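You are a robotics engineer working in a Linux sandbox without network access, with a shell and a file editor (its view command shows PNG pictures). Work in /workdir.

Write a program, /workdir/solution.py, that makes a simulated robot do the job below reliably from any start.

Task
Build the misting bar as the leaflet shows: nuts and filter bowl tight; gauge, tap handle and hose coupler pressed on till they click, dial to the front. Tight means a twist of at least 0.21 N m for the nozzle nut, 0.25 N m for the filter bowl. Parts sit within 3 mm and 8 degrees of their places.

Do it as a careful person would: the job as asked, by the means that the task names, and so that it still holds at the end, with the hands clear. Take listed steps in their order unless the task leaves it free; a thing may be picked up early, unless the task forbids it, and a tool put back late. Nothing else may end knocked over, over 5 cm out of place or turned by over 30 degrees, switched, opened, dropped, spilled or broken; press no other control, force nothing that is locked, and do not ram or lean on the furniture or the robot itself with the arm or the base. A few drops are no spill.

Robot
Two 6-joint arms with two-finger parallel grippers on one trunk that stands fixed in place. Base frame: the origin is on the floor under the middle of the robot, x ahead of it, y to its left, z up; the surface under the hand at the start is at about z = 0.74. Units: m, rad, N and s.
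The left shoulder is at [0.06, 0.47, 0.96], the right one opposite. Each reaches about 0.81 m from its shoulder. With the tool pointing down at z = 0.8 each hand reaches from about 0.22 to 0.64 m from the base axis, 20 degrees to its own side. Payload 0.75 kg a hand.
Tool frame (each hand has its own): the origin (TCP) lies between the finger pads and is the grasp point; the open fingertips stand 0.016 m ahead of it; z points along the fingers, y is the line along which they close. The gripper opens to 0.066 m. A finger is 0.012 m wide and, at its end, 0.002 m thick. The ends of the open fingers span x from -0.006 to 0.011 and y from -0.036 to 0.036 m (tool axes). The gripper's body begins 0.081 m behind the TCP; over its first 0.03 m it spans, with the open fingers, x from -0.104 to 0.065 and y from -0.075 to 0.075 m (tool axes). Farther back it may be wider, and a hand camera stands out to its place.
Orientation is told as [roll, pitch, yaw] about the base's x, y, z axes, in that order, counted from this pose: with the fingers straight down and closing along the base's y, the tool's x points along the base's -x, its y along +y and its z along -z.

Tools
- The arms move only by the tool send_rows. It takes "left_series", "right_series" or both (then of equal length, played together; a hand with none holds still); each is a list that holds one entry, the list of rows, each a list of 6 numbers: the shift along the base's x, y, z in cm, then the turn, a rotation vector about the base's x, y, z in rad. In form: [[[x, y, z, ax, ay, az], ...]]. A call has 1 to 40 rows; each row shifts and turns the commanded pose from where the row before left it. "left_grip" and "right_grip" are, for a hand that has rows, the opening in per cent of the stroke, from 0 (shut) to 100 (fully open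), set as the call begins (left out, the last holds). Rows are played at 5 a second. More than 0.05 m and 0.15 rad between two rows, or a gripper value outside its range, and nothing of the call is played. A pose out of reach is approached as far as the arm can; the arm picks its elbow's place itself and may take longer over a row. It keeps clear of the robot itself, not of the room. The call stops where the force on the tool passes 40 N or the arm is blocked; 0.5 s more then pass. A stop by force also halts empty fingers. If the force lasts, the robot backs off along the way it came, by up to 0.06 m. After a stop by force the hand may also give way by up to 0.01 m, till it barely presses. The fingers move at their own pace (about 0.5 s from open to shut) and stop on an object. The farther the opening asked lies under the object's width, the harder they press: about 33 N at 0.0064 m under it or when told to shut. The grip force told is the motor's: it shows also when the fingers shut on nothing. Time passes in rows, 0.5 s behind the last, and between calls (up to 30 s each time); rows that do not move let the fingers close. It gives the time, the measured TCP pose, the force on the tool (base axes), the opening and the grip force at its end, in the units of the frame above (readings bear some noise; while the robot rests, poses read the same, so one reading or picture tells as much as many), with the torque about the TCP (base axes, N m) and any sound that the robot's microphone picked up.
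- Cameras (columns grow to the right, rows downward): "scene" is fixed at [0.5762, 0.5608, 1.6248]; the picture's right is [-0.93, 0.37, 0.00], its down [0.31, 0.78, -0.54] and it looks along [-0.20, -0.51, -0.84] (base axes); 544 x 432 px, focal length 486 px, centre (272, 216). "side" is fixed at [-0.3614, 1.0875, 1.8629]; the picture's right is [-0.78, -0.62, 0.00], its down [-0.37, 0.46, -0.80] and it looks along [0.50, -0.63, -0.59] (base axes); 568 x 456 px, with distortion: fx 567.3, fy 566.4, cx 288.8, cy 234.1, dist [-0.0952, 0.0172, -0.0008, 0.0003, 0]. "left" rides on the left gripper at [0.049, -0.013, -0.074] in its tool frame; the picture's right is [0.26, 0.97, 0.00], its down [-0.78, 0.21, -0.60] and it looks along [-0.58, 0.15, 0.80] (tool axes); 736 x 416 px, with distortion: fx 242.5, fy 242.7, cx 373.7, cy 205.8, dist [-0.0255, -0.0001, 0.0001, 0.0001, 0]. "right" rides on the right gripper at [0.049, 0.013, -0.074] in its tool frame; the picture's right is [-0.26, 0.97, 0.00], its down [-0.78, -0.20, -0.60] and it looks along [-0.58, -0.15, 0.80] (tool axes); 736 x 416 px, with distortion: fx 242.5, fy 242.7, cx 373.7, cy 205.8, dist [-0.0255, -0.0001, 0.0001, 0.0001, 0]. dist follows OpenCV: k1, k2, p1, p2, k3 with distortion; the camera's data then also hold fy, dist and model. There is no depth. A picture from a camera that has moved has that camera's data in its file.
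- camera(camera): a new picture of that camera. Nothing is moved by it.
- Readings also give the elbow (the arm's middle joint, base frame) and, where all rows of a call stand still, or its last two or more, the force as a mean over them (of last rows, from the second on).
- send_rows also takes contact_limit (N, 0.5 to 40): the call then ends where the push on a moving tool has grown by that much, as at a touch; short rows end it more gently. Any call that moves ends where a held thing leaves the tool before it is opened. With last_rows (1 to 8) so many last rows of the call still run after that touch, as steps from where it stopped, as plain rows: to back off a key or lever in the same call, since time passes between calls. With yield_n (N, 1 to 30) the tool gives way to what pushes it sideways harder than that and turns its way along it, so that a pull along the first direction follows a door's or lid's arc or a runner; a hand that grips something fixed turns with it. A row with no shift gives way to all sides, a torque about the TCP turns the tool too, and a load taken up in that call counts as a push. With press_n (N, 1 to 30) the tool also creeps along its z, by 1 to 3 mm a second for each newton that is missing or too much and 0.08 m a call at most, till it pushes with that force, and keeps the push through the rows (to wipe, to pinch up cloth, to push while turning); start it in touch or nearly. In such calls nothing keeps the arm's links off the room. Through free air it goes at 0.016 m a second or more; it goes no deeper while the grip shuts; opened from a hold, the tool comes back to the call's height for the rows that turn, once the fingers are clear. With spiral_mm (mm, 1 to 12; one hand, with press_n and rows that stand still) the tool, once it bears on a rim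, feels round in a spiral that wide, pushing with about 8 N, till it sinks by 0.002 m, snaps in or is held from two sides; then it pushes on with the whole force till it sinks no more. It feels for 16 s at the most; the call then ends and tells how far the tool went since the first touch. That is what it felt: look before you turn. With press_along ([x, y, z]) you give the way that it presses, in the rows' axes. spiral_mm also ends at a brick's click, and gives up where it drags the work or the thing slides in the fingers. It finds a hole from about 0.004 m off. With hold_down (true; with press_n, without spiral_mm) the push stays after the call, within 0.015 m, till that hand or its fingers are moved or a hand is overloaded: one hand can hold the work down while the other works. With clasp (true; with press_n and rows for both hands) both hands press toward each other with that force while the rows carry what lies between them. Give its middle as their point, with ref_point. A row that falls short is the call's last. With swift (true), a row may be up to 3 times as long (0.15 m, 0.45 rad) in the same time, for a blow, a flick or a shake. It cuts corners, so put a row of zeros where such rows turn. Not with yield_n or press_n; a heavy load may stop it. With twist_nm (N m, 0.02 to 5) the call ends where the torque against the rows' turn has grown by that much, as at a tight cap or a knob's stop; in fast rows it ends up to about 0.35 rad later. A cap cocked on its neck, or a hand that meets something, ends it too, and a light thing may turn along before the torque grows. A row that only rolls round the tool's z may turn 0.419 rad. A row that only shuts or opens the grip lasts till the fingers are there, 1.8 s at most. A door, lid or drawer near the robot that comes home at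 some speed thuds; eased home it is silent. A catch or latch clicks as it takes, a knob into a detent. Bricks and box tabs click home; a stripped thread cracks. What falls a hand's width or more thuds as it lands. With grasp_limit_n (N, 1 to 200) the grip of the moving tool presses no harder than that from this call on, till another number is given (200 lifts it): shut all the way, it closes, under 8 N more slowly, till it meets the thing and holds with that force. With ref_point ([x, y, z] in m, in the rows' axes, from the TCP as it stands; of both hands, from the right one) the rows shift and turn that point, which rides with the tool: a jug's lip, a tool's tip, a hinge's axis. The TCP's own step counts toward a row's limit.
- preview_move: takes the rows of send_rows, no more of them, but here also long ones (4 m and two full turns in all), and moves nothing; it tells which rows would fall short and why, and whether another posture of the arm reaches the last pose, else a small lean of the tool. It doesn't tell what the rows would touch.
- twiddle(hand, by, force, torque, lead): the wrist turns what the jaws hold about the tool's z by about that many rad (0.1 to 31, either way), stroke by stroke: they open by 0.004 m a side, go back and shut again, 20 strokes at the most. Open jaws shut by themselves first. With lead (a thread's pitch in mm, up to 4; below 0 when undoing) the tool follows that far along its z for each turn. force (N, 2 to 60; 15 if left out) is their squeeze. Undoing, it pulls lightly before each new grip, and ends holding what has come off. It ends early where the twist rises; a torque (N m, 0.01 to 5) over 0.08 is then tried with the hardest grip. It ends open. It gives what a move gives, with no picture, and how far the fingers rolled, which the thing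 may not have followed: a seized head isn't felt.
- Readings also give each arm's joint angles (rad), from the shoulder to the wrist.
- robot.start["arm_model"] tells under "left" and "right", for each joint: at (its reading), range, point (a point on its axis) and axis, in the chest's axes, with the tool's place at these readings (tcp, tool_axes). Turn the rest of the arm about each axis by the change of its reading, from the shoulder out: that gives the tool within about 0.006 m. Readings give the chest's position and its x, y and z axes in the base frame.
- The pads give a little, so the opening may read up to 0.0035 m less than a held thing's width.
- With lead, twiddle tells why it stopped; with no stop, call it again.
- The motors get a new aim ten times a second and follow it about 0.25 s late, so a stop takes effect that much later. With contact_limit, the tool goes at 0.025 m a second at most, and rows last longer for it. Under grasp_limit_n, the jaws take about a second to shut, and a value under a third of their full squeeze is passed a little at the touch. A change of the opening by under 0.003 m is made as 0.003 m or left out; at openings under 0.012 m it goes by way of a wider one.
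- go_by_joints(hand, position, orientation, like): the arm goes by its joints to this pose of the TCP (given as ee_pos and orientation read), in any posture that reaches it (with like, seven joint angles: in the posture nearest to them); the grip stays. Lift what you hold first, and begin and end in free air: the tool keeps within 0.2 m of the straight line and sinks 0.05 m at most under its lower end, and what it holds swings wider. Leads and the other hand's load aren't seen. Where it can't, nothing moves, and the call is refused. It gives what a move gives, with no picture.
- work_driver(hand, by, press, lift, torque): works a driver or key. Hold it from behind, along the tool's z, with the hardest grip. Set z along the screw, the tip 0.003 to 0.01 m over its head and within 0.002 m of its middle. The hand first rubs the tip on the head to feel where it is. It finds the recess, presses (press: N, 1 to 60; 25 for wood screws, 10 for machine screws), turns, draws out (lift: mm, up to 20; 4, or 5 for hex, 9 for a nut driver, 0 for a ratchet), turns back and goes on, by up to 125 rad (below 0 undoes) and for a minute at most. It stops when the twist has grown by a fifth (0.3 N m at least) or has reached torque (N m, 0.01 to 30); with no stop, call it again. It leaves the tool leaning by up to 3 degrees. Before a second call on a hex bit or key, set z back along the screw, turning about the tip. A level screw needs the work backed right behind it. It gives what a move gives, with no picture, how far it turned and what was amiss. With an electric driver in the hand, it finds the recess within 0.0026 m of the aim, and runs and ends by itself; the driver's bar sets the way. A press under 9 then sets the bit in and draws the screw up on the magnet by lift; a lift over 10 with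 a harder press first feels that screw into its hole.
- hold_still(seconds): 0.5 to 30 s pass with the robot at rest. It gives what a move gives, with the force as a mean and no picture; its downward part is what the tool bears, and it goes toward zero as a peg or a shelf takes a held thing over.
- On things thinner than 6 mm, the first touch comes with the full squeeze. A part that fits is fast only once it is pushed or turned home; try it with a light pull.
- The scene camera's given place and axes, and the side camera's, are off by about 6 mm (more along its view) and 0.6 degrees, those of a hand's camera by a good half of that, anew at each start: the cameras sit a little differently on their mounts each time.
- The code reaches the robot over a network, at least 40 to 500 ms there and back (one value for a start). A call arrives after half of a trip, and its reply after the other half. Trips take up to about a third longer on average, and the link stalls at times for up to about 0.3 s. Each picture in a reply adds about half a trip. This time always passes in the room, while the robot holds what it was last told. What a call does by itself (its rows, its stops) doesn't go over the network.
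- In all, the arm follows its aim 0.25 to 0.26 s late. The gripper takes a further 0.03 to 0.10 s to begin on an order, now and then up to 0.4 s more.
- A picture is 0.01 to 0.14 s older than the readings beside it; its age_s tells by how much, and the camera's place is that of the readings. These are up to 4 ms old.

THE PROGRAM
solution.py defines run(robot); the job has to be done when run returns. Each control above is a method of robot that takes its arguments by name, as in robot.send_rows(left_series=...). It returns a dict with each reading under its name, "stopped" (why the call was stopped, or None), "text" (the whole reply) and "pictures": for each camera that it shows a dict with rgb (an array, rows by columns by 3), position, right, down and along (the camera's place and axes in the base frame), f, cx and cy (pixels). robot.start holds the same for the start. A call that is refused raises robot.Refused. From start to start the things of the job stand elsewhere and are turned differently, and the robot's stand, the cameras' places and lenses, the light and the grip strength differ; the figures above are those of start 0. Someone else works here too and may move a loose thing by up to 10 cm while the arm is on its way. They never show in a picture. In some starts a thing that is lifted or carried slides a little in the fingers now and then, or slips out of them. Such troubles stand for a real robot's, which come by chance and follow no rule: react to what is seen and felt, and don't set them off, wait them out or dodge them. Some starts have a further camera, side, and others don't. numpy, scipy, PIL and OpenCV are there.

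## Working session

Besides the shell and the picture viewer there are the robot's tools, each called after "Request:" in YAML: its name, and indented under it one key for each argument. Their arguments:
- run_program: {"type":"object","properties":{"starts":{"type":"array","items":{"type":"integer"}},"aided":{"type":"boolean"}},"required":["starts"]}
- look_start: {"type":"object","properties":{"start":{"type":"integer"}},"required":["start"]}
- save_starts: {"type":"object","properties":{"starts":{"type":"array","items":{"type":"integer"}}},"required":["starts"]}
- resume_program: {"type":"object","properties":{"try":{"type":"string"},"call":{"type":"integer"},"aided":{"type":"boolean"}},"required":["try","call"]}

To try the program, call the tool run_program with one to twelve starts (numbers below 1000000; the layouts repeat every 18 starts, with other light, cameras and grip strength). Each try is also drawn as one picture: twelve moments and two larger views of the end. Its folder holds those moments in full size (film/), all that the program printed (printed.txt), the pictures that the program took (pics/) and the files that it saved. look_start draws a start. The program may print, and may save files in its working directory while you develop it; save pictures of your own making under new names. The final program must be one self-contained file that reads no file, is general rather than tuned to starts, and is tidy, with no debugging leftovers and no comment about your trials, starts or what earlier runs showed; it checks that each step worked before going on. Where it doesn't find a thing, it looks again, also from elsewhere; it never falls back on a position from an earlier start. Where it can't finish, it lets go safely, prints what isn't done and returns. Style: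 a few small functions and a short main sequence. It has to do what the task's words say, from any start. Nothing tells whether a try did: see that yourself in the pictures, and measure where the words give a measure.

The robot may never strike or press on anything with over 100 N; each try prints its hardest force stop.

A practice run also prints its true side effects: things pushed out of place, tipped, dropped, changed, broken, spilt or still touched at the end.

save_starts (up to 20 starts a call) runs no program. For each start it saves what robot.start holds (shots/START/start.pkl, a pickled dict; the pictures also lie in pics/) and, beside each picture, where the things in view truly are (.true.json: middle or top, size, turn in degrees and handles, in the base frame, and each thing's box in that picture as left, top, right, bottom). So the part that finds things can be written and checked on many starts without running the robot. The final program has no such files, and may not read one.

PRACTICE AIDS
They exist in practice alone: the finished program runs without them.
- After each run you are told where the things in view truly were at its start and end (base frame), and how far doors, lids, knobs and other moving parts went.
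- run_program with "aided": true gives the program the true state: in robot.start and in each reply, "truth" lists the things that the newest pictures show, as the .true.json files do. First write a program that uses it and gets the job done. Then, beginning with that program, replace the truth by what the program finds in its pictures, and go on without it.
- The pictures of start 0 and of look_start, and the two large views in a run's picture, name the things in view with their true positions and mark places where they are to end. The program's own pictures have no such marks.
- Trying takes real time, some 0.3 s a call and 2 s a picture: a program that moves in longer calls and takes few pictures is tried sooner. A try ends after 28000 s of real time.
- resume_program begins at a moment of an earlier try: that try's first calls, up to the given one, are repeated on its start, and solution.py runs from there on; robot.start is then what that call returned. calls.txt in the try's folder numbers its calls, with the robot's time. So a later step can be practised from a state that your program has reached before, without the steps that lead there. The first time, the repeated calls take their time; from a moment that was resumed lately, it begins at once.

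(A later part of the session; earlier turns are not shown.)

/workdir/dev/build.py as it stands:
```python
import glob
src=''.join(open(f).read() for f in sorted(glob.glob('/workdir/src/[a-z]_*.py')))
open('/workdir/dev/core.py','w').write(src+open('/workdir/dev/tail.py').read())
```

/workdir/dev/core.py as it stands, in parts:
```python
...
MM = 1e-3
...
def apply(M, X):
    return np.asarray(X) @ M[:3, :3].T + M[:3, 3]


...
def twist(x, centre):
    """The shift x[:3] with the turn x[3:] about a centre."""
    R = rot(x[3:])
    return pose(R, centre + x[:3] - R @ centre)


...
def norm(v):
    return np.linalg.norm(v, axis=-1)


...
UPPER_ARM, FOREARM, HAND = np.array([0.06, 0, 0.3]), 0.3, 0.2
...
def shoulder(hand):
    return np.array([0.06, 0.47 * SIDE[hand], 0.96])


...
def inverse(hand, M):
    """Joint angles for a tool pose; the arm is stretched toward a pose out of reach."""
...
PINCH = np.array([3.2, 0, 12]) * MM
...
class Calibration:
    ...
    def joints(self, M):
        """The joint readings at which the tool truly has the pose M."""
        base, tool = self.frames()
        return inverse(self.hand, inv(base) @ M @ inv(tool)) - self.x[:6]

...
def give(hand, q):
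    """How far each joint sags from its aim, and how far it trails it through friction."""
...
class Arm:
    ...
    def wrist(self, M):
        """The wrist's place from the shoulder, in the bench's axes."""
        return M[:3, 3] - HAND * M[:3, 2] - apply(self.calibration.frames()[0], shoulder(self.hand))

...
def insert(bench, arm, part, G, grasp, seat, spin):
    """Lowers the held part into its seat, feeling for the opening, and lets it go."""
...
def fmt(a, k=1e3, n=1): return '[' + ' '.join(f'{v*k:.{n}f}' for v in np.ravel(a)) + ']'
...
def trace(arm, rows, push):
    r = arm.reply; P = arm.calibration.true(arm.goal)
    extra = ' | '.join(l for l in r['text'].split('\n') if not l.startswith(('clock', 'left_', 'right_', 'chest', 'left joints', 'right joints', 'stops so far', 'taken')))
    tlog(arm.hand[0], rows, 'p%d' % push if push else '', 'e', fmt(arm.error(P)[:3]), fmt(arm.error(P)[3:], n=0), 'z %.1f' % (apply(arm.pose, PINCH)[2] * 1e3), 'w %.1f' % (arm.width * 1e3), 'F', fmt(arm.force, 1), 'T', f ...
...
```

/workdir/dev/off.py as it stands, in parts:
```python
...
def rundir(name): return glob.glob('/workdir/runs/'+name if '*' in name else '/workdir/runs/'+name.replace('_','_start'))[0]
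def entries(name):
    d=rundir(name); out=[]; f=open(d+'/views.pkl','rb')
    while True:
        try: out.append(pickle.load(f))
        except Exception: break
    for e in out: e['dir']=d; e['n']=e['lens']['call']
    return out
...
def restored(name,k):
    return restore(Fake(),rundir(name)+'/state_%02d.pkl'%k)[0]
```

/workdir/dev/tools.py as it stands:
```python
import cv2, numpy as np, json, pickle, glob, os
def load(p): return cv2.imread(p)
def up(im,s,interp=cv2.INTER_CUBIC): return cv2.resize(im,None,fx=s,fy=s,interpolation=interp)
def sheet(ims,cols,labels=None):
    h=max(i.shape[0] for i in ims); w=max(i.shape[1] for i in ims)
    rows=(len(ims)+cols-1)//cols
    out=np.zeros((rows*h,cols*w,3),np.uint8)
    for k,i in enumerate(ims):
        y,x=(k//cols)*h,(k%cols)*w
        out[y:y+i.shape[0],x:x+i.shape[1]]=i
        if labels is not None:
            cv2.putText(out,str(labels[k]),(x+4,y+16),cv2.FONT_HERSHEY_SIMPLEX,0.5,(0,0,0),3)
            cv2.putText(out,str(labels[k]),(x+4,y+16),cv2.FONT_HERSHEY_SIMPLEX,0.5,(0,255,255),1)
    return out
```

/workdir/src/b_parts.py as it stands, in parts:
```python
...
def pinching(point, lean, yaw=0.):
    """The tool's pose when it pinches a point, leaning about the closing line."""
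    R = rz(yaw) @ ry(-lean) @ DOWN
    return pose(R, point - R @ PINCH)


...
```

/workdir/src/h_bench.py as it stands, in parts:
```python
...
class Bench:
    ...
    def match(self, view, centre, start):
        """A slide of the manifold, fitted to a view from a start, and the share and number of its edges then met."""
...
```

```bash
cd /workdir; cat > tmp/n.sh <<'E'
#!/bin/bash
# n.sh RUN START from to
awk -v a=${3:-0} -v b=${4:-99999} '$1>=a && $1<=b' runs/$1_start$2/notes.txt | grep -v -e found -e turned -e 'in hand' -e survey | grep -v 'sighted.*True' | sed 's/ real.*//' | awk '{ if ($2=="sunk,") printf " %s", $4; else if ($2!="==") printf "\n%s", substr($0,1,150)}'; echo
E
chmod +x tmp/n.sh; for s in 8 24 29; do echo "=== $s"; tmp/n.sh 027 $s; done
```

```text
=== 8

22 bands ['orange nozzle', 'blue nozzle', 'orange nozzle', 'blue nozzle'] cpu 40
22 tip strainer direct left cost 0.0 lean 0 w [18.9] [-190.0 316.8 0.0] tilt 0 dir -62 yaw -15 -> [0.0 211.8 42.0] tilt 0 dir 0 yaw -30 [0.3]
47 tip strainer direct left cost 0.0 lean 0 w [18.9] [-187.2 392.1 0.0] tilt 0 dir -16 yaw -0 -> [-0.2 154.1 42.0] tilt 0 dir 50 yaw -30 [-0.2]
74 tip strainer direct left cost 0.1 lean 0 w [18.9] [-93.0 314.9 0.0] tilt 0 dir -90 yaw -90 -> [-0.4 96.1 42.0] tilt 0 dir 22 yaw -30 [-0.7]
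110 tip strainer direct left cost 6.9 lean 64 w [18.9] [-154.1 302.6 5.7] tilt 80 dir 158 yaw -19 -> [0.3 38.5 42.0] tilt 0 dir 8 yaw -150 [0.3]
138 orange nozzle direct left cost 0.0 lean 0 w [12.9] [-69.9 434.3 0.0] tilt 0 dir -150 yaw -0 -> [-0.7 210.8 62.6] tilt 0 dir 58 yaw -30 [0.7]
159 blue nozzle direct left cost 0.1 lean 0 w [12.9] [6.2 318.1 0.0] tilt 0 dir -131 yaw -90 -> [-0.1 153.6 62.6] tilt 0 dir 58 yaw -30 [-0.0]
178 orange nozzle direct left cost 0.0 lean 0 w [12.9] [-57.9 389.2 0.0] tilt 0 dir -156 yaw 0 -> [-0.5 95.8 62.6] tilt 0 dir 52 yaw -30 [0.3]
200 blue nozzle direct left cost 0.6 lean 24 w [12.9] [95.3 310.1 0.0] tilt 0 dir 174 yaw 0 -> [-0.4 37.7 62.6] tilt 0 dir 47 yaw -45 [0.3]
221 nozzle nut direct left cost 0.0 lean 0 w [31.0] [4.4 398.3 0.0] tilt 0 dir -134 yaw -0 -> [-0.0 212.1 55.5] tilt 0 dir 50 yaw -30 [0.6]
255 screw left lean 0 yaws 1.57 -3.25
303 nozzle nut direct left cost 0.0 lean 0 w [31.0] [-89.9 230.9 0.0] tilt 0 dir 174 yaw -30 -> [-1.8 153.8 55.5] tilt 0 dir 53 yaw -30 [0.6]
336 screw left lean 0 yaws 1.47 -3.35
389 nozzle nut direct left cost 0.0 lean 0 w [31.0] [-180.2 439.2 0.0] tilt 0 dir -96 yaw -0 -> [-3.1 96.0 55.5] tilt 0 dir 53 yaw -30 [-0.0]
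420 screw left lean 0 yaws 1.36 -3.46
473 nozzle nut direct left cost 0.1 lean 12 w [31.0] [56.2 402.7 0.0] tilt 0 dir 147 yaw -0 -> [-3.2 38.2 55.5] tilt 0 dir 47 yaw -45 [0.6]
507 screw left lean 0 yaws 1.26 -3.56
570 sealing ring direct right cost 1.1 lean 24 w [4.0] [-29.9 -299.5 9.2] tilt 0 dir 134 yaw 0 -> [-3.0 -34.6 63.5] tilt 0 dir 12 yaw 60
573    regain [13.9 -2.7 0.0] 0.57 113
573 SETBACK the sealing ring is not where it was seen
580 sealing ring direct right cost 2.2 lean 24 w [4.0] [-18.3 -300.4 12.0] tilt 0 dir 105 yaw -30 -> [10.3 -35.1 63.5] tilt 0 dir 6 yaw 31
588 SETBACK the right arm was stopped: stopped in row 1 (right hand): the force on the tool passed its limit at 40 N (the readings are from after the 
595 sealing ring direct right cost 2.4 lean 34 w [4.0] [-20.0 -301.0 11.0] tilt 0 dir 66 yaw -15 -> [10.2 -35.9 63.5] tilt 0 dir 7 yaw 45
610    regain [14.8 -2.8 0.0] 0.36 246 [0.1]
619    regain [15.3 -2.6 -0.0] 0.41 246
619    sighted 0.00 0.0 [-0.5 0.1 0.0 17.0 -14.7 0.1] z [51.1]
619 SETBACK the sealing ring does not sit in its place
624    regain [-13.8 8.0 -0.0] 0.41 183
626    regain [-18.2 15.2 0.0] 0.39 184
626    sighted 0.00 0.0 [-0.1 -0.2 0.0 -11.9 0.4 -0.0] z [51.0]
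632    regain [-13.7 10.4 -0.0] 0.77 116
638    regain [-4.4 -0.7 -0.0] 0.35 71
651 SETBACK the sealing ring cannot be reached
659    regain [-5.2 13.7 0.0] 0.40 192
659    sighted 0.00 0.0 [-0.4 1.1 -3.7 -0.9 -34.8 0.1] z [42.3]
671    regain [-4.0 -0.8 -0.0] 0.34 71
684 SETBACK the sealing ring cannot be reached
692    regain [-5.4 14.2 -0.0] 0.39 188
692    sighted 0.00 0.0 [-1.6 0.8 -2.7 -28.8 -18.6 0.3] z [43.3]
704    regain [-4.3 -0.9 -0.0] 0.33 66
717 SETBACK the sealing ring cannot be reached
725    regain [-5.3 14.7 -0.0] 0.42 198
725    sighted 0.00 0.0 [-1.1 0.6 -3.9 16.4 -35.6 -0.4] z [42.1]
737    regain [-3.6 -0.9 -0.0] 0.33 67
750 SETBACK the sealing ring cannot be reached
758    regain [-5.1 13.5 -0.0] 0.39 183
758    sighted 0.00 0.0 [-1.2 0.1 -3.7 -9.5 -27.1 0.0] z [42.3]
770    regain [-3.3 -0.9 -0.0] 0.35 74
791 SETBACK no sealing ring is to be seen
804    regain [-3.5 -1.0 -0.0] 0.35 72
817 SETBACK the sealing ring cannot be reached
817 ABORT setbacks
=== 24

22 bands ['orange nozzle', 'blue nozzle', 'orange nozzle', 'blue nozzle'] cpu 35
22 tip strainer direct left cost 0.0 lean 0 w [18.9] [-189.1 263.0 0.0] tilt 0 dir -27 yaw -45 -> [0.0 211.8 42.0] tilt 0 dir 0 yaw -30 [-0.7]
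46 tip strainer direct left cost 0.1 lean 0 w [18.9] [-170.1 362.0 0.0] tilt 0 dir -80 yaw -30 -> [-0.3 154.2 42.0] tilt 0 dir 83 yaw -45 [0.2]
69 tip strainer direct left cost 0.3 lean 12 w [18.9] [-132.0 254.9 0.0] tilt 0 dir 1 yaw -90 -> [-0.4 96.0 42.0] tilt 0 dir 53 yaw -45 [-0.8]
95 tip strainer direct left cost 2.1 lean 42 w [18.9] [-96.9 261.4 5.9] tilt 80 dir -102 yaw -102 -> [-0.0 38.3 42.0] tilt 0 dir 31 yaw -60
104 SETBACK the left arm was stopped: stopped in row 12 (left hand): the held thing left the tool; the commanded pose is now the measured one
111    sighted 0.00 0.0 [0.1 -0.1 4.1 2.8 4.4 -0.0] z [44.0]
111 tip strainer direct left cost 2.5 lean 57 w [18.9] [-59.6 181.5 3.8] tilt 53 dir 6 yaw 6 -> [-0.5 37.8 42.0] tilt 0 dir 29 yaw -0
115 SETBACK the tip strainer is not where it was seen
122    sighted 0.00 0.0 [0.0 -0.0 4.4 6.7 1.3 0.0] z [44.3]
122 tip strainer direct left cost 2.4 lean 50 w [18.9] [-58.9 181.7 3.6] tilt 51 dir 6 yaw 6 -> [-0.3 38.1 42.0] tilt 0 dir 20 yaw -0
124 SETBACK the tip strainer is not where it was seen
131    sighted 0.00 0.0 [0.1 -0.1 4.5 7.9 0.3 0.0] z [44.4]
131 tip strainer direct left cost 2.2 lean 50 w [18.9] [-58.9 181.6 3.5] tilt 50 dir 5 yaw -175 -> [-1.5 38.6 42.0] tilt 0 dir 11 yaw 180 [0.5]
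156 orange nozzle direct left cost 0.0 lean 0 w [12.9] [-180.1 424.0 0.0] tilt 0 dir -30 yaw -15 -> [-0.8 211.5 62.6] tilt 0 dir 20 yaw -30 [0.9]
176 blue nozzle direct left cost 0.6 lean 24 w [12.9] [70.0 238.9 0.0] tilt 0 dir -157 yaw -45 -> [-0.7 153.9 62.6] tilt 0 dir 20 yaw -45 [0.4]
194 orange nozzle direct left cost 0.2 lean 12 w [12.9] [-60.9 435.0 0.0] tilt 0 dir -117 yaw -15 -> [-0.5 96.3 62.6] tilt 0 dir 14 yaw -45 [0.5]
214 blue nozzle direct left cost 6.1 lean 24 w [12.9] [87.1 286.9 0.0] tilt 0 dir -129 yaw -15 -> [-0.4 38.2 62.6] tilt 0 dir 15 yaw -45 [0.3]
233 nozzle nut direct left cost 0.0 lean 0 w [31.0] [14.3 398.2 0.0] tilt 0 dir 130 yaw -15 -> [-0.1 212.3 55.5] tilt 0 dir 12 yaw -30
243 SETBACK the left arm was stopped: stopped in row 6 (left hand): the held thing left the tool; the commanded pose is now the measured one
250 nozzle nut direct left cost 0.1 lean 12 w [31.0] [15.4 399.8 0.0] tilt 0 dir -158 yaw -15 -> [-0.1 212.3 55.5] tilt 0 dir 12 yaw -30 [-0.1]
279 screw left lean 0 yaws 1.36 -3.46
330 nozzle nut direct left cost 0.2 lean 12 w [31.0] [93.7 413.5 0.0] tilt 0 dir -24 yaw 15 -> [-1.4 154.2 55.5] tilt 0 dir 11 yaw -45 [0.2]
361 screw left lean 0 yaws 1.26 -3.56
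409 nozzle nut direct left cost 0.2 lean 12 w [31.0] [-96.0 385.0 0.0] tilt 0 dir -33 yaw -45 -> [-2.0 95.9 55.5] tilt 0 dir 10 yaw -45 [0.1]
442 screw left lean 12 yaws 0.63 -2.09
539 nozzle nut direct left cost 1.1 lean 24 w [31.0] [-152.2 314.1 0.0] tilt 0 dir -122 yaw -90 -> [-2.2 38.6 55.5] tilt 0 dir 12 yaw -45 [0.4]
570 screw left lean 24 yaws 0.10 -1.68
674 sealing ring direct right cost 0.2 lean 12 w [4.0] [-29.9 -300.2 9.6] tilt 0 dir -109 yaw 0 -> [-2.0 -33.8 63.5] tilt 0 dir -39 yaw 30 [-2.1]
741    sighted 0.00 0.0 [0.8 -0.1 3.1 -18.1 0.1 0.1] z [59.1]
741 SETBACK the sealing ring does not sit in its place
748    sighted 0.00 0.0 [0.1 -0.3 4.4 6.4 -4.4 -0.0] z [60.4]
748 SETBACK the sealing ring cannot be reached
755    sighted 0.00 0.0 [1.0 -1.2 3.5 -9.0 -41.8 0.1] z [59.5]
755 sealing ring direct right cost 2.5 lean 24 w [4.0] [51.2 -46.6 6.1] tilt 0 dir 28 yaw 76 -> [-1.9 -33.9 63.5] tilt 0 dir -55 yaw 30
759 SETBACK the sealing ring is not where it was seen
766    sighted 0.00 0.0 [-0.1 0.5 6.3 -22.0 -46.0 0.0] z [62.3]
766 SETBACK the sealing ring cannot be reached
773    sighted 0.00 0.0 [0.2 -0.5 5.3 -13.2 -35.4 -0.1] z [61.3]
773 SETBACK the sealing ring cannot be reached
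773 ABORT setbacks
=== 29

22 bands ['orange nozzle', 'blue nozzle', 'orange nozzle', 'blue nozzle'] cpu 37
22 tip strainer direct left cost 0.0 lean 0 w [18.9] [38.5 409.4 0.0] tilt 0 dir -118 yaw -15 -> [0.0 211.8 42.0] tilt 0 dir 0 yaw -30 [-1.0]
49 tip strainer direct left cost 0.1 lean 12 w [18.9] [83.3 246.0 0.0] tilt 0 dir -147 yaw -15 -> [-0.6 154.0 42.0] tilt 0 dir 38 yaw -30
51 SETBACK the tip strainer is not where it was seen
58    sighted 0.00 0.0 [0.0 0.0 -0.4 -0.4 3.8 0.0] z [39.5]
58 tip strainer direct left cost 0.7 lean 24 w [18.9] [84.3 311.0 0.0] tilt 0 dir -168 yaw 15 -> [-0.0 154.1 42.0] tilt 0 dir -76 yaw -30 [1.0]
84 tip strainer direct left cost 1.4 lean 34 w [18.9] [3.1 306.5 3.6] tilt 51 dir 104 yaw 104 -> [-0.2 95.8 42.0] tilt 0 dir 113 yaw -30 [-0.1]
111 tip strainer direct left cost 6.8 lean 64 w [18.9] [101.9 173.5 6.1] tilt 81 dir 103 yaw 101 -> [-0.3 37.6 42.0] tilt 0 dir 136 yaw 15 [-0.2]
134 orange nozzle direct left cost 0.0 lean 0 w [12.9] [-8.6 399.1 0.0] tilt 0 dir -106 yaw -15 -> [-0.9 211.3 62.6] tilt 0 dir 104 yaw -30 [0.5]
159 blue nozzle direct left cost 0.0 lean 0 w [12.9] [-67.8 423.0 0.0] tilt 0 dir -73 yaw 0 -> [-0.3 153.9 62.6] tilt 0 dir 102 yaw -30 [1.1]
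182 orange nozzle direct left cost 5.3 lean 64 w [12.9] [69.3 364.6 11.3] tilt 103 dir 86 yaw 86 -> [-0.6 95.6 62.6] tilt 0 dir 97 yaw 30 [0.6]
205 blue nozzle direct left cost 1.3 lean 34 w [12.9] [37.4 326.1 1.8] tilt 42 dir -88 yaw 92 -> [-1.3 36.6 62.6] tilt 0 dir 95 yaw -165 [0.8]
230 nozzle nut direct left cost 0.0 lean 0 w [31.0] [-177.2 385.0 0.0] tilt 0 dir -72 yaw -15 -> [-0.2 211.7 55.5] tilt 0 dir 89 yaw -30
242 SETBACK the left arm was stopped: stopped in row 5 (left hand): the held thing left the tool; the commanded pose is now the measured one
249    sighted 0.00 0.0 [-0.0 -0.1 0.0 -0.8 1.4 0.0] z [55.3]
249 nozzle nut direct left cost 0.1 lean 12 w [31.0] [-193.5 232.9 0.0] tilt 0 dir 82 yaw -45 -> [-0.6 212.0 55.5] tilt 0 dir 89 yaw -30 [0.5]
278 screw left lean 0 yaws 1.47 -3.35
331 nozzle nut direct left cost 0.2 lean 12 w [31.0] [-177.1 384.9 0.0] tilt 0 dir -20 yaw -15 -> [-1.6 153.6 55.5] tilt 0 dir 89 yaw -90 [0.0]
367 screw left lean 0 yaws 1.36 -3.46
427 nozzle nut direct left cost 0.3 lean 12 w [31.0] [-120.2 416.1 0.0] tilt 0 dir -179 yaw -45 -> [-2.7 95.9 55.5] tilt 0 dir 85 yaw -45 [0.5]
461 screw left lean 0 yaws 1.26 -3.56
512 nozzle nut direct left cost 0.4 lean 12 w [31.0] [-178.1 325.9 0.0] tilt 0 dir -14 yaw -75 -> [-3.1 38.2 55.5] tilt 0 dir 81 yaw -45 [0.6]
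546 screw left lean 12 yaws 0.52 -1.99
554 SETBACK the left hand does not get to its place
561 screw left lean 12 yaws 0.42 -1.99
589 SETBACK the left hand does not get to its place
596 screw left lean 12 yaws 0.52 -1.99
599 SETBACK the left hand does not get to its place
606 screw left lean 12 yaws 0.52 -1.99
624 SETBACK the left hand does not get to its place
631 screw left lean 12 yaws 0.52 -1.99
639 SETBACK the left hand does not get to its place
646 screw left lean 12 yaws 0.52 -1.99
649 SETBACK the left hand does not get to its place
656 screw left lean 12 yaws 0.52 -1.99
659 SETBACK the left hand does not get to its place
659 ABORT setbacks
```

```bash
cd /workdir; grep survey runs/027_start*/notes.txt | cut -c10-150; awk '$1>=570 && $1<=590' runs/027_start8/trace.txt | cut -c1-190; echo; awk '$1>=546 && $1<=562' runs/027_start29/trace.txt | cut -c1-170
```

```text
start15/notes.txt:11 survey right [np.float64(0.55), np.float64(0.53)] [ 0.2 -0.3  0.3 -2.5 -0.   2.2]
start15/notes.txt:22 survey left [np.float64(0.64), np.float64(0.51), np.float64(0.51), np.float64(0.66), np.float64(0.54)] [ 0.  -0.3  0.1 -
start22/notes.txt:11 survey right [np.float64(0.59), np.float64(0.52)] [-0.  -0.2  0.  -1.8 -1.  -3.5]
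start22/notes.txt:22 survey left [np.float64(0.67), np.float64(0.71), np.float64(0.61), np.float64(0.65), np.float64(0.58)] [ 0.1  0.  -0.5 -
start24/notes.txt:11 survey right [np.float64(0.53), np.float64(0.52)] [ 0.  -0.2  0.1 -2.4 -0.8  4.1]
start24/notes.txt:22 survey left [np.float64(0.64), np.float64(0.55), np.float64(0.52), np.float64(0.61), np.float64(0.52)] [ 0.  -0.3  0.3 -
start29/notes.txt:11 survey right [np.float64(0.53)] [-0.1 -0.1 -0.   1.2  0.5  0.1]
start29/notes.txt:22 survey left [np.float64(0.66), np.float64(0.54), np.float64(0.6), np.float64(0.52)] [-0.1  0.2 -0.6  0.3 -0.4  0.9]
start30/notes.txt:11 survey right [np.float64(0.59), np.float64(0.54)] [ 0.1 -0.3  0.3 -1.4 -0.5 -2.6]
start30/notes.txt:22 survey left [np.float64(0.66), np.float64(0.61), np.float64(0.58), np.float64(0.65), np.float64(0.56)] [ 0.   0.4 -0.4  
start8/notes.txt:11 survey right [np.float64(0.52)] [-0.2 -0.1 -0.1 -1.3 -1.3  1.3]
start8/notes.txt:22 survey left [np.float64(0.65), np.float64(0.59), np.float64(0.63), np.float64(0.53)] [-0.1 -0.4 -0.  -2.1  0.2  1.2]
570    look bar 0.82 188 [-3.2 0.4] [5.4] cam 0.71
570    fit nozzle nut share 0.68 gain 0.45 good 0.70 [-0.0 -0.2 -3.9] [5 -10 -0]
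570    fit nozzle nut share 0.69 gain 0.45 good 0.69 [0.0 -0.2 0.7] [2 -9 -0]
570 ##    sighted 0.69 True [0.0 -0.2 0.0 2.5 -8.6 -0.0] z [51.5]
570 ## == STEP 12 sealing ring real 1677 cpu 274
570 ## sealing ring direct right cost 1.1 lean 24 w [4.0] [-29.9 -299.5 9.2] tilt 0 dir 134 yaw 0 -> [-3.0 -34.6 63.5] tilt 0 dir 12 yaw 60
571 l 25  e [2.0 0.9 2.3] [-5 9 -3] z 267.7 w 66.1 F [-0.1 -1.7 -1.0] T [0.07 -0.09 -0.01] 
572 r 20  e [-0.4 -1.5 1.0] [-6 -5 -12] z 52.8 w 19.2 F [0.8 -0.1 1.5] T [-0.05 0.03 -0.06] 
573 ##    regain [13.9 -2.7 0.0] 0.57 113
573    look bar 0.57 113 [8.0 -2.4] [19.1] cam 0.43
573    fit sealing ring share 0.03 gain -0.08 good 0.14 [-0.1 0.1 -0.0] [3 1 -0]
573 ## SETBACK the sealing ring is not where it was seen
574 r 3  e [-0.0 -1.1 1.8] [-4 -5 -11] z 52.0 w 19.2 F [-0.1 0.4 1.5] T [0.00 0.06 -0.06] 
575 r 2  e [0.1 -0.5 2.5] [-10 -2 -3] z 51.3 w 31.1 F [0.3 0.5 1.0] T [-0.07 0.03 -0.05] 
576 r 5  e [-1.0 1.5 0.2] [2 4 10] z 96.1 w 31.1 F [0.5 0.3 -1.8] T [0.06 -0.07 0.02] 
577 r 15  e [0.1 2.1 0.4] [0 -6 12] z 172.6 w 66.1 F [-2.8 -1.0 -1.1] T [-0.01 -0.08 -0.03] 
578    look bar 0.69 84 [8.6 1.1] [11.0] cam 0.31
579 r 16  e [-0.1 2.1 0.7] [3 8 7] z 172.3 w 66.1 F [0.1 -1.0 -0.2] T [0.02 -0.01 0.00] 
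580    look bar 0.71 112 [10.0 -0.1] [9.4] cam 0.28
580 ## found sealing ring 625 [-18.3 -300.4 12.0] tilt 0 dir 105 yaw 0
580 ## sealing ring direct right cost 2.2 lean 24 w [4.0] [-18.3 -300.4 12.0] tilt 0 dir 105 yaw -30 -> [10.3 -35.1 63.5] tilt 0 dir 6 yaw 31
581 r 12  e [0.3 1.2 3.1] [1 6 5] z 53.5 w 19.2 F [0.0 0.6 1.1] T [-0.03 0.05 -0.03] 
582    look bar 0.57 68 [9.1 -0.4] [-4.5] cam 0.00
582    fit sealing ring share 0.85 gain 0.96 good 0.97 [-2.1 0.4 -0.9] [-8 24 -0]
583 r 3  e [-0.6 0.8 0.7] [-2 8 3] z 32.8 w 19.2 F [-2.6 -1.6 2.1] T [-0.06 0.06 -0.05] 
584    look bar 0.59 55 [9.1 -0.4] [-4.5] cam 0.00
584    fit sealing ring share 0.76 gain 0.97 good 0.97 [-0.4 -0.8 -0.5] [-7 -1 0]
585 r 1  e [-1.0 0.7 0.5] [1 3 2] z 21.6 w 19.2 F [-1.2 -1.0 0.8] T [-0.06 0.03 -0.04] 
586 r 1  e [-0.8 0.5 0.4] [2 0 0] z 21.7 w 19.2 F [2.6 2.6 -2.1] T [0.03 -0.06 0.05] 
587 r 2  e [-1.6 -0.5 -1.2] [-3 5 -2] z 15.9 w 19.2 F [-2.0 -2.0 0.6] T [-0.07 0.05 -0.03] 
588 r 2  e [-2.1 0.6 -1.4] [-3 3 -2] z 16.1 w 7.7 F [-4.2 -2.7 4.5] T [-0.05 0.04 -0.02] stopped in row 1 (right hand): the force on the tool passed its limit at 40 N (the readings are from 
588 ## SETBACK the right arm was stopped: stopped in row 1 (right hand): the force on the tool passed its limit at 40 N (the readings are from after the stop); the commanded pose is now the 
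589 r 3  e [0.1 0.1 0.1] [-0 -0 -0] z 16.0 w 7.7 F [1.2 1.2 0.4] T [-0.09 0.05 -0.04] 
590 r 2  e [0.3 0.1 0.1] [-0 -0 -0] z 16.0 w 19.6 F [0.8 0.6 -0.3] T [-0.04 -0.02 0.01] 

546    look bar 0.70 215 [-2.6 0.3] [10.4] cam 0.58
546    fit nozzle nut share 0.74 gain 0.74 good 0.86 [0.1 0.1 0.9] [-4 -10 -0]
546    fit nozzle nut share 0.74 gain 0.74 good 0.86 [0.1 0.1 5.5] [-3 -7 -0]
546 ##    sighted 0.74 True [0.1 0.1 0.9 -4.1 -9.6 -0.0] z [56.4]
546 ## screw left lean 12 yaws 0.52 -1.99
547 l 21  e [-3.4 0.4 -1.7] [11 32 -7] z 99.2 w 45.5 F [1.9 -0.7 0.9] T [0.07 0.10 0.01] 
548 l 3  e [-1.8 -2.5 -1.4] [-0 28 -7] z 80.8 w 45.5 F [-4.9 5.9 0.1] T [-0.04 -0.08 -0.05] 
549 l 1  e [-0.3 -3.5 2.3] [-9 17 -3] z 77.2 w 45.5 F [-5.7 5.4 -0.5] T [-0.01 -0.06 0.00] 
550    look bar 0.64 276 [-2.8 0.4] [9.0] cam 0.65
551 l 1  e [0.1 -2.7 2.0] [-3 18 -4] z 65.5 w 45.5 F [1.5 -0.6 -0.2] T [0.04 0.02 0.02] 
552 l 1  e [2.0 -2.3 5.3] [-1 7 -5] z 62.2 w 45.5 F [-1.7 1.5 0.9] T [-0.02 -0.04 -0.02] 
553 l 1  e [2.8 -3.1 9.1] [-7 1 -5] z 58.4 w 45.5 F [-4.3 4.7 -0.5] T [-0.06 -0.08 0.02] 
554 l 1  e [2.3 -2.5 8.4] [-6 2 -5] z 59.1 w 45.5 F [-4.7 4.6 -0.2] T [-0.03 -0.07 -0.03] 
554 ## SETBACK the left hand does not get to its place
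555 l 3  e [2.3 -2.4 8.4] [-6 2 -5] z 59.1 w 45.5 F [-4.7 5.2 0.2] T [-0.05 -0.07 0.00] 
556 l 2  e [2.2 -2.3 8.3] [-6 2 -5] z 59.2 w 57.5 F [-1.1 1.4 -0.1] T [0.01 -0.02 -0.03] 
557 l 5  e [4.2 -3.9 13.4] [-2 -6 -7] z 90.8 w 57.5 F [0.7 -0.7 -2.3] T [-0.05 -0.09 -0.03] 
558 l 17  e [3.0 -0.1 10.3] [-5 -25 -6] z 167.1 w 65.5 F [1.3 -2.4 0.6] T [-0.05 0.01 0.00] 
559    look bar 0.69 350 [-2.4 0.5] [9.5] cam 0.63
560 l 16  e [2.4 -2.6 10.0] [-7 -5 -4] z 167.4 w 65.5 F [-2.1 2.1 -1.0] T [-0.03 0.01 0.05] 
561    look bar 0.66 316 [-2.2 0.0] [8.2] cam 0.60
561    fit nozzle nut share 0.78 gain 0.44 good 0.78 [0.3 0.3 0.5] [2 -17 -0]
561    fit nozzle nut share 0.79 gain 0.45 good 0.78 [0.4 0.3 5.0] [1 -15 -0]
561 ##    sighted 0.79 True [0.4 0.3 0.3 1.4 -14.9 -0.0] z [55.8]
561 ## screw left lean 12 yaws 0.42 -1.99
562 l 8  e [1.6 -1.7 11.0] [-0 -1 -1] z 86.5 w 45.5 F [2.0 -2.9 1.4] T [0.03 0.08 -0.01] 
```

```bash
cd /workdir; python - <<'E'
import sys; sys.path.insert(0,'/workdir/dev')
from off import *
for name in ('027_29','027_24','027_15','027_8','025_13','025_15','025_0'):
    E=[e for e in entries(name) if e['what']=='look']
    Q=np.array([np.r_[e['n'],inverse(e['hand'],e['read']),norm(e['read'][:3,3]-HAND*e['read'][:3,2]-shoulder(e['hand']))] for e in E])
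    k=np.argsort(Q[:,3])[:6]; print(name); print(Q[k].round(3))
b=restored('027_29',11); a=b.arms[0]
P=pinching(np.array([-2.8,38.2,67.5])*MM,np.radians(12),0.52); q=a.calibration.joints(P); print(q,norm(a.wrist(P)),give('left',q),a.bias)
E
grep -n "reach\|short" runs/027_start29/trace.txt | head; sed -n 547,549p runs/027_start29/calls.txt | cut -c1-600
```

```text
027_29
[[656.     -0.818   0.867   0.625   0.042   1.652  -1.339   0.592]
 [631.     -0.819   0.865   0.635   0.039   1.643  -1.338   0.592]
 [610.     -0.821   1.042   0.637   0.201   1.431  -1.392   0.591]
 [596.     -0.822   0.863   0.645   0.046   1.637  -1.342   0.591]
 [646.     -0.821   0.865   0.645   0.043   1.634  -1.343   0.591]
 [561.     -0.822   0.865   0.646   0.044   1.642  -1.339   0.591]]
027_24
[[755.      0.585   0.904   0.551   0.221   1.782   1.051   0.596]
 [766.      0.718   0.894   0.555  -0.001   1.673   1.154   0.596]
 [753.      0.681   0.905   0.557   0.042   1.892  -0.077   0.596]
 [771.      0.678   0.893   0.56    0.048   1.648  -0.076   0.596]
 [773.      0.72    0.893   0.56   -0.006   1.675   1.156   0.596]
 [764.      0.679   0.896   0.566   0.046   1.636  -0.081   0.596]]
027_15
[[989.      0.583   1.037   0.591   0.251   1.477  -1.45    0.594]
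 [715.      0.638   1.066   0.598   0.395   1.22   -1.019   0.594]
 [911.      0.588   0.995   0.598   0.238   1.489  -1.408   0.594]
 [953.      0.585   1.022   0.6     0.247   1.47   -1.418   0.594]
 [975.      0.582   1.024   0.602   0.248   1.467  -1.413   0.594]
 [960.      0.581   1.02    0.605   0.251   1.469  -1.416   0.593]]
027_8
[[758.      0.948   0.864   0.622  -0.123   1.659   1.375   0.592]
 [626.      0.949   0.869   0.625  -0.126   1.655   1.374   0.592]
 [659.      0.958   0.866   0.627  -0.125   1.658   1.382   0.592]
 [692.      0.95    0.865   0.634  -0.124   1.649   1.38    0.592]
 [704.      0.776   0.852   0.635  -0.112   1.639   1.204   0.591]
 [725.      0.95    0.864   0.639  -0.122   1.651   1.377   0.591]]
025_13
[[710.     -0.989   0.931   0.492   0.095   1.762  -1.427   0.599]
 [708.     -0.962   0.921   0.499   0.067   1.702  -0.208   0.599]
 [ 59.     -0.599   0.896   0.553   0.047   1.671   0.151   0.596]
 [ 61.     -0.651   0.903   0.554   0.1     1.703  -1.093   0.596]
 [615.      0.77    1.027   0.649   0.141   1.381  -0.937   0.591]
 [622.      0.772   1.037   0.663   0.14    1.357  -0.937   0.59 ]]
025_15
[[825.     -0.766   0.945   0.503   0.063   1.674  -1.193   0.599]
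 [823.     -0.72    0.921   0.525   0.025   1.631   0.044   0.598]
 [619.     -0.759   0.903   0.578   0.07    1.614  -1.203   0.595]
 [617.     -0.714   0.882   0.617   0.029   1.565   0.033   0.593]
 [515.     -0.762   1.032   0.629   0.233   1.358  -1.167   0.592]
 [557.     -0.758   1.052   0.642   0.218   1.325  -1.165   0.591]]
025_0
[[326.     -0.683   1.048   0.615   0.244   1.466  -1.401   0.593]
 [461.     -0.777   1.048   0.617   0.218   1.406  -1.118   0.593]
 [316.     -0.683   1.036   0.627   0.245   1.47   -1.405   0.592]
 [441.     -0.784   1.038   0.63    0.233   1.409  -1.13    0.592]
 [451.     -0.778   1.049   0.638   0.218   1.39   -1.127   0.591]
 [767.      0.678   1.056   0.645   0.364   1.319  -1.286   0.591]]
[-0.82    1.0541  0.6258  0.2005  1.4313 -1.3821] 0.5927295111730949 (array([ 0.    ,  0.0227,  0.0075, -0.0006,  0.0001, -0.    ]), array([0.0022, 0.0166, 0.0065, 0.0023, 0.0028, 0.0018])) [-0.0006  0.0023 -0.0165 -0.0026  0.017   0.02  ]
460:329 l 2  e [-0.6 -1.5 0.3] [5 -0 -56] z 62.5 w 46.1 F [-0.7 0.4 -0.4] T [-0.04 -0.09 -0.02] left hand out of reach, approached as far as the arm can: row 1 (row 1: the arm can't take that pose from this posture; short by 0.0 m and 0.052 rad)
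683:510 l 2  e [-0.8 0.2 -0.3] [2 4 -45] z 63.1 w 46.1 F [2.6 -2.2 1.0] T [0.05 0.03 0.01] left hand out of reach, approached as far as the arm can: row 1 (row 1: the arm can't take that pose from this posture; short by 0.0 m and 0.052 rad)
547 1153.2 s send_rows
548 1154.4 s send_rows
549 1155.2 s send_rows
```

```bash
cd /workdir; cat > tmp/jq.py <<'E'
import sys,re; sys.path.insert(0,'/workdir/dev')
from off import *
b=restored('027_29',11); a=b.arms[0]
for l in open(rundir('027_29')+'/trace.txt'):
    m=re.match(r'(\d+) l (\d+) (p\d+)? e \[(.*?)\] \[(.*?)\] z (\S+)',l)
    if m and 547<=int(m[1])<=660:
        e=np.r_[np.array(m[4].split(),float),np.array(m[5].split(),float)]*MM; z=float(m[6])*MM+e[2]
        if z>0.11 or int(m[2])>8 and int(m[1]) not in (547,562): print(m[1],m[2],m[3],'--',fmt(e)); continue
        P=pinching(np.array([-2.8*MM,38.2*MM,z]),np.radians(12),0.52); A=twist(-e,apply(P,PINCH))@P
        print(m[1],m[2],m[3],fmt(e),'z %.0f'%(z*1e3),'dq',fmt(a.calibration.joints(P)-a.calibration.joints(A),n=0),'q',fmt(a.calibration.joints(P),1,3))
E
python tmp/jq.py | head -60
```

```text
547 21 None [-3.4 0.4 -1.7 11.0 32.0 -7.0] z 98 dq [2 30 -56 -18 53 21] q [-0.820 1.039 0.555 0.199 1.515 -1.365]
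548 3 None [-1.8 -2.5 -1.4 -0.0 28.0 -7.0] z 79 dq [2 34 -66 -23 47 22] q [-0.820 1.046 0.602 0.200 1.462 -1.376]
549 1 None [-0.3 -3.5 2.3 -9.0 17.0 -3.0] z 80 dq [2 24 -58 -20 36 15] q [-0.820 1.046 0.602 0.200 1.463 -1.376]
551 1 None [0.1 -2.7 2.0 -3.0 18.0 -4.0] z 68 dq [2 27 -63 -17 43 18] q [-0.820 1.054 0.626 0.200 1.431 -1.382]
552 1 None [2.0 -2.3 5.3 -1.0 7.0 -5.0] z 68 dq [2 23 -63 -8 42 17] q [-0.820 1.054 0.626 0.200 1.431 -1.382]
553 1 None [2.8 -3.1 9.1 -7.0 1.0 -5.0] z 68 dq [2 14 -60 -7 38 16] q [-0.820 1.054 0.626 0.200 1.431 -1.382]
554 1 None [2.3 -2.5 8.4 -6.0 2.0 -5.0] z 68 dq [2 12 -52 -7 35 15] q [-0.820 1.054 0.626 0.200 1.431 -1.382]
555 3 None [2.3 -2.4 8.4 -6.0 2.0 -5.0] z 68 dq [2 11 -51 -7 34 15] q [-0.820 1.054 0.626 0.200 1.431 -1.382]
556 2 None [2.2 -2.3 8.3 -6.0 2.0 -5.0] z 68 dq [2 10 -49 -7 33 15] q [-0.820 1.054 0.626 0.200 1.431 -1.382]
557 5 None [4.2 -3.9 13.4 -2.0 -6.0 -7.0] z 104 dq [-0 34 -111 2 69 21] q [-0.820 1.039 0.533 0.198 1.537 -1.360]
558 17 None -- [3.0 -0.1 10.3 -5.0 -25.0 -6.0]
560 16 None -- [2.4 -2.6 10.0 -7.0 -5.0 -4.0]
562 8 None [1.6 -1.7 11.0 -0.0 -1.0 -1.0] z 98 dq [-0 15 -66 -0 49 11] q [-0.820 1.039 0.555 0.199 1.515 -1.365]
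563 1 None [0.5 -0.2 4.0 5.0 5.0 -1.0] z 80 dq [0 13 -39 -1 32 8] q [-0.820 1.046 0.602 0.200 1.463 -1.376]
564 1 None [0.8 -0.1 5.5 6.0 4.0 -3.0] z 80 dq [1 12 -43 0 36 11] q [-0.820 1.046 0.602 0.200 1.463 -1.376]
566 1 None [0.1 0.3 4.1 4.0 1.0 1.0] z 68 dq [-0 2 -17 1 19 2] q [-0.820 1.054 0.626 0.200 1.431 -1.382]
567 1 None [1.2 0.2 8.8 3.0 -2.0 0.0] z 68 dq [0 -1 -27 3 28 6] q [-0.820 1.054 0.626 0.200 1.431 -1.382]
568 1 None [1.3 -0.7 7.8 -2.0 -2.0 -1.0] z 68 dq [1 -1 -24 -1 22 6] q [-0.820 1.054 0.626 0.200 1.431 -1.382]
569 1 None [1.7 -0.4 7.5 0.0 -2.0 -1.0] z 68 dq [1 2 -29 1 25 7] q [-0.820 1.054 0.626 0.200 1.431 -1.382]
570 2 None [0.9 0.2 4.2 2.0 0.0 -6.0] z 67 dq [1 1 -15 1 14 10] q [-0.820 1.054 0.626 0.200 1.431 -1.382]
571 1 p8 [1.8 0.1 7.2 3.0 -2.0 -4.0] z 68 dq [1 3 -29 2 26 10] q [-0.820 1.054 0.626 0.200 1.431 -1.382]
572 23 p8 -- [-0.5 -1.9 8.2 -28.0 -27.0 8.0]
573 2 None [-0.4 -2.4 10.0 -30.0 -25.0 6.0] z 68 dq [-3 -66 97 -0 -67 -23] q [-0.820 1.054 0.626 0.200 1.431 -1.382]
574 23 None -- [2.6 -1.2 9.3 2.0 -0.0 -6.0]
576 1 None [2.6 -1.5 9.3 0.0 -4.0 -1.0] z 67 dq [0 9 -48 2 36 9] q [-0.820 1.055 0.627 0.201 1.429 -1.383]
577 1 None [2.5 -1.6 9.4 -1.0 -7.0 -1.0] z 67 dq [-0 5 -40 3 29 6] q [-0.820 1.055 0.627 0.201 1.429 -1.383]
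578 1 None [2.0 -1.1 8.7 -1.0 -5.0 -3.0] z 67 dq [0 1 -32 2 25 8] q [-0.820 1.055 0.627 0.201 1.429 -1.383]
579 1 None [0.9 -1.7 8.5 -3.0 -1.0 -1.0] z 67 dq [-0 2 -32 -2 27 6] q [-0.820 1.055 0.627 0.201 1.429 -1.383]
580 2 None [1.1 -0.6 8.2 0.0 0.0 2.0] z 67 dq [1 2 -32 -1 29 5] q [-0.820 1.055 0.627 0.201 1.429 -1.383]
581 1 p8 [1.1 -0.7 8.1 0.0 0.0 2.0] z 67 dq [1 3 -33 -1 30 5] q [-0.820 1.055 0.627 0.201 1.429 -1.383]
582 23 p8 -- [-0.3 -3.1 9.6 -27.0 -31.0 9.0]
583 2 None [0.1 -3.7 11.5 -27.0 -31.0 9.0] z 67 dq [-6 -56 75 6 -55 -27] q [-0.820 1.055 0.627 0.201 1.429 -1.383]
584 23 None -- [2.1 -2.3 8.3 -6.0 -4.0 -4.0]
586 1 None [1.6 -3.0 8.3 -6.0 -4.0 -6.0] z 66 dq [-1 4 -36 -2 23 10] q [-0.820 1.055 0.628 0.201 1.428 -1.383]
587 1 None [1.6 -2.9 8.3 -6.0 -4.0 -6.0] z 66 dq [-1 4 -35 -2 23 10] q [-0.820 1.055 0.628 0.201 1.428 -1.383]
588 1 None [2.5 -1.1 9.5 1.0 -4.0 -2.0] z 66 dq [1 7 -44 2 35 10] q [-0.820 1.055 0.628 0.201 1.428 -1.383]
589 1 None [2.7 -1.2 9.8 -0.0 -7.0 -1.0] z 66 dq [0 4 -40 4 30 7] q [-0.820 1.055 0.628 0.201 1.428 -1.383]
590 3 None [2.7 -1.3 9.9 -0.0 -7.0 -1.0] z 66 dq [0 4 -41 4 31 7] q [-0.820 1.055 0.628 0.201 1.428 -1.383]
591 2 None [2.6 -1.4 9.9 -0.0 -7.0 -1.0] z 66 dq [-0 4 -41 4 31 7] q [-0.820 1.055 0.628 0.201 1.428 -1.383]
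592 5 None [2.9 -2.3 9.5 -3.0 -6.0 -7.0] z 101 dq [0 17 -64 2 39 15] q [-0.820 1.039 0.544 0.199 1.527 -1.362]
593 16 None -- [2.7 -1.4 10.6 -9.0 -30.0 -4.0]
595 16 None -- [1.3 -1.8 8.9 -3.0 1.0 -6.0]
597 8 None [2.9 -0.6 9.4 -3.0 -7.0 -5.0] z 97 dq [2 4 -39 2 26 12] q [-0.820 1.039 0.557 0.199 1.513 -1.365]
598 1 None [2.0 0.2 7.9 0.0 -2.0 -1.0] z 79 dq [2 2 -30 1 26 9] q [-0.820 1.046 0.604 0.200 1.461 -1.376]
599 1 None [2.0 -0.2 9.4 -2.0 -4.0 -2.0] z 79 dq [2 -2 -27 1 24 9] q [-0.820 1.046 0.604 0.200 1.461 -1.376]
600 3 None [2.0 -0.2 9.4 -2.0 -4.0 -2.0] z 79 dq [2 -2 -27 1 24 9] q [-0.820 1.046 0.604 0.200 1.461 -1.376]
601 2 None [1.5 0.3 9.5 1.0 -2.0 -1.0] z 79 dq [1 -1 -29 1 28 8] q [-0.820 1.046 0.604 0.200 1.461 -1.376]
602 5 None -- [1.0 -0.9 8.9 3.0 4.0 -4.0]
603 17 None -- [2.4 -1.7 9.0 -9.0 -30.0 -8.0]
605 16 None -- [1.6 -2.8 13.4 -8.0 -8.0 -6.0]
607 8 None [2.2 -2.6 8.2 -4.0 -5.0 -10.0] z 97 dq [-0 13 -52 0 30 16] q [-0.820 1.039 0.557 0.199 1.513 -1.365]
608 1 None [-0.2 0.3 6.3 7.0 4.0 -4.0] z 79 dq [-0 5 -31 1 32 10] q [-0.820 1.046 0.604 0.200 1.461 -1.376]
609 1 None [0.8 -0.3 7.5 2.0 2.0 -5.0] z 79 dq [1 4 -34 -1 30 12] q [-0.820 1.046 0.604 0.200 1.461 -1.376]
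611 1 None [0.7 0.4 4.2 5.0 6.0 1.0] z 67 dq [2 10 -35 -2 31 8] q [-0.820 1.055 0.627 0.201 1.430 -1.383]
612 1 None [0.9 -0.5 7.4 2.0 3.0 -2.0] z 67 dq [1 6 -37 -2 33 10] q [-0.820 1.055 0.627 0.201 1.430 -1.383]
613 1 None [0.9 -0.6 7.5 2.0 3.0 -2.0] z 67 dq [1 6 -38 -2 34 10] q [-0.820 1.055 0.627 0.201 1.430 -1.383]
614 1 None [0.9 -0.7 7.7 3.0 1.0 -2.0] z 67 dq [-0 6 -37 0 33 9] q [-0.820 1.055 0.627 0.201 1.430 -1.383]
615 2 None [0.7 0.3 7.8 5.0 3.0 -4.0] z 67 dq [1 3 -32 -0 33 12] q [-0.820 1.055 0.627 0.201 1.430 -1.383]
616 1 p8 [0.7 0.2 7.7 6.0 5.0 -3.0] z 67 dq [1 7 -40 -1 39 12] q [-0.820 1.055 0.627 0.201 1.430 -1.383]
617 23 p8 -- [0.2 -1.5 8.8 -19.0 -26.0 9.0]Exception ignored on flushing sys.stdout:
BrokenPipeError: [Errno 32] Broken pipe
```

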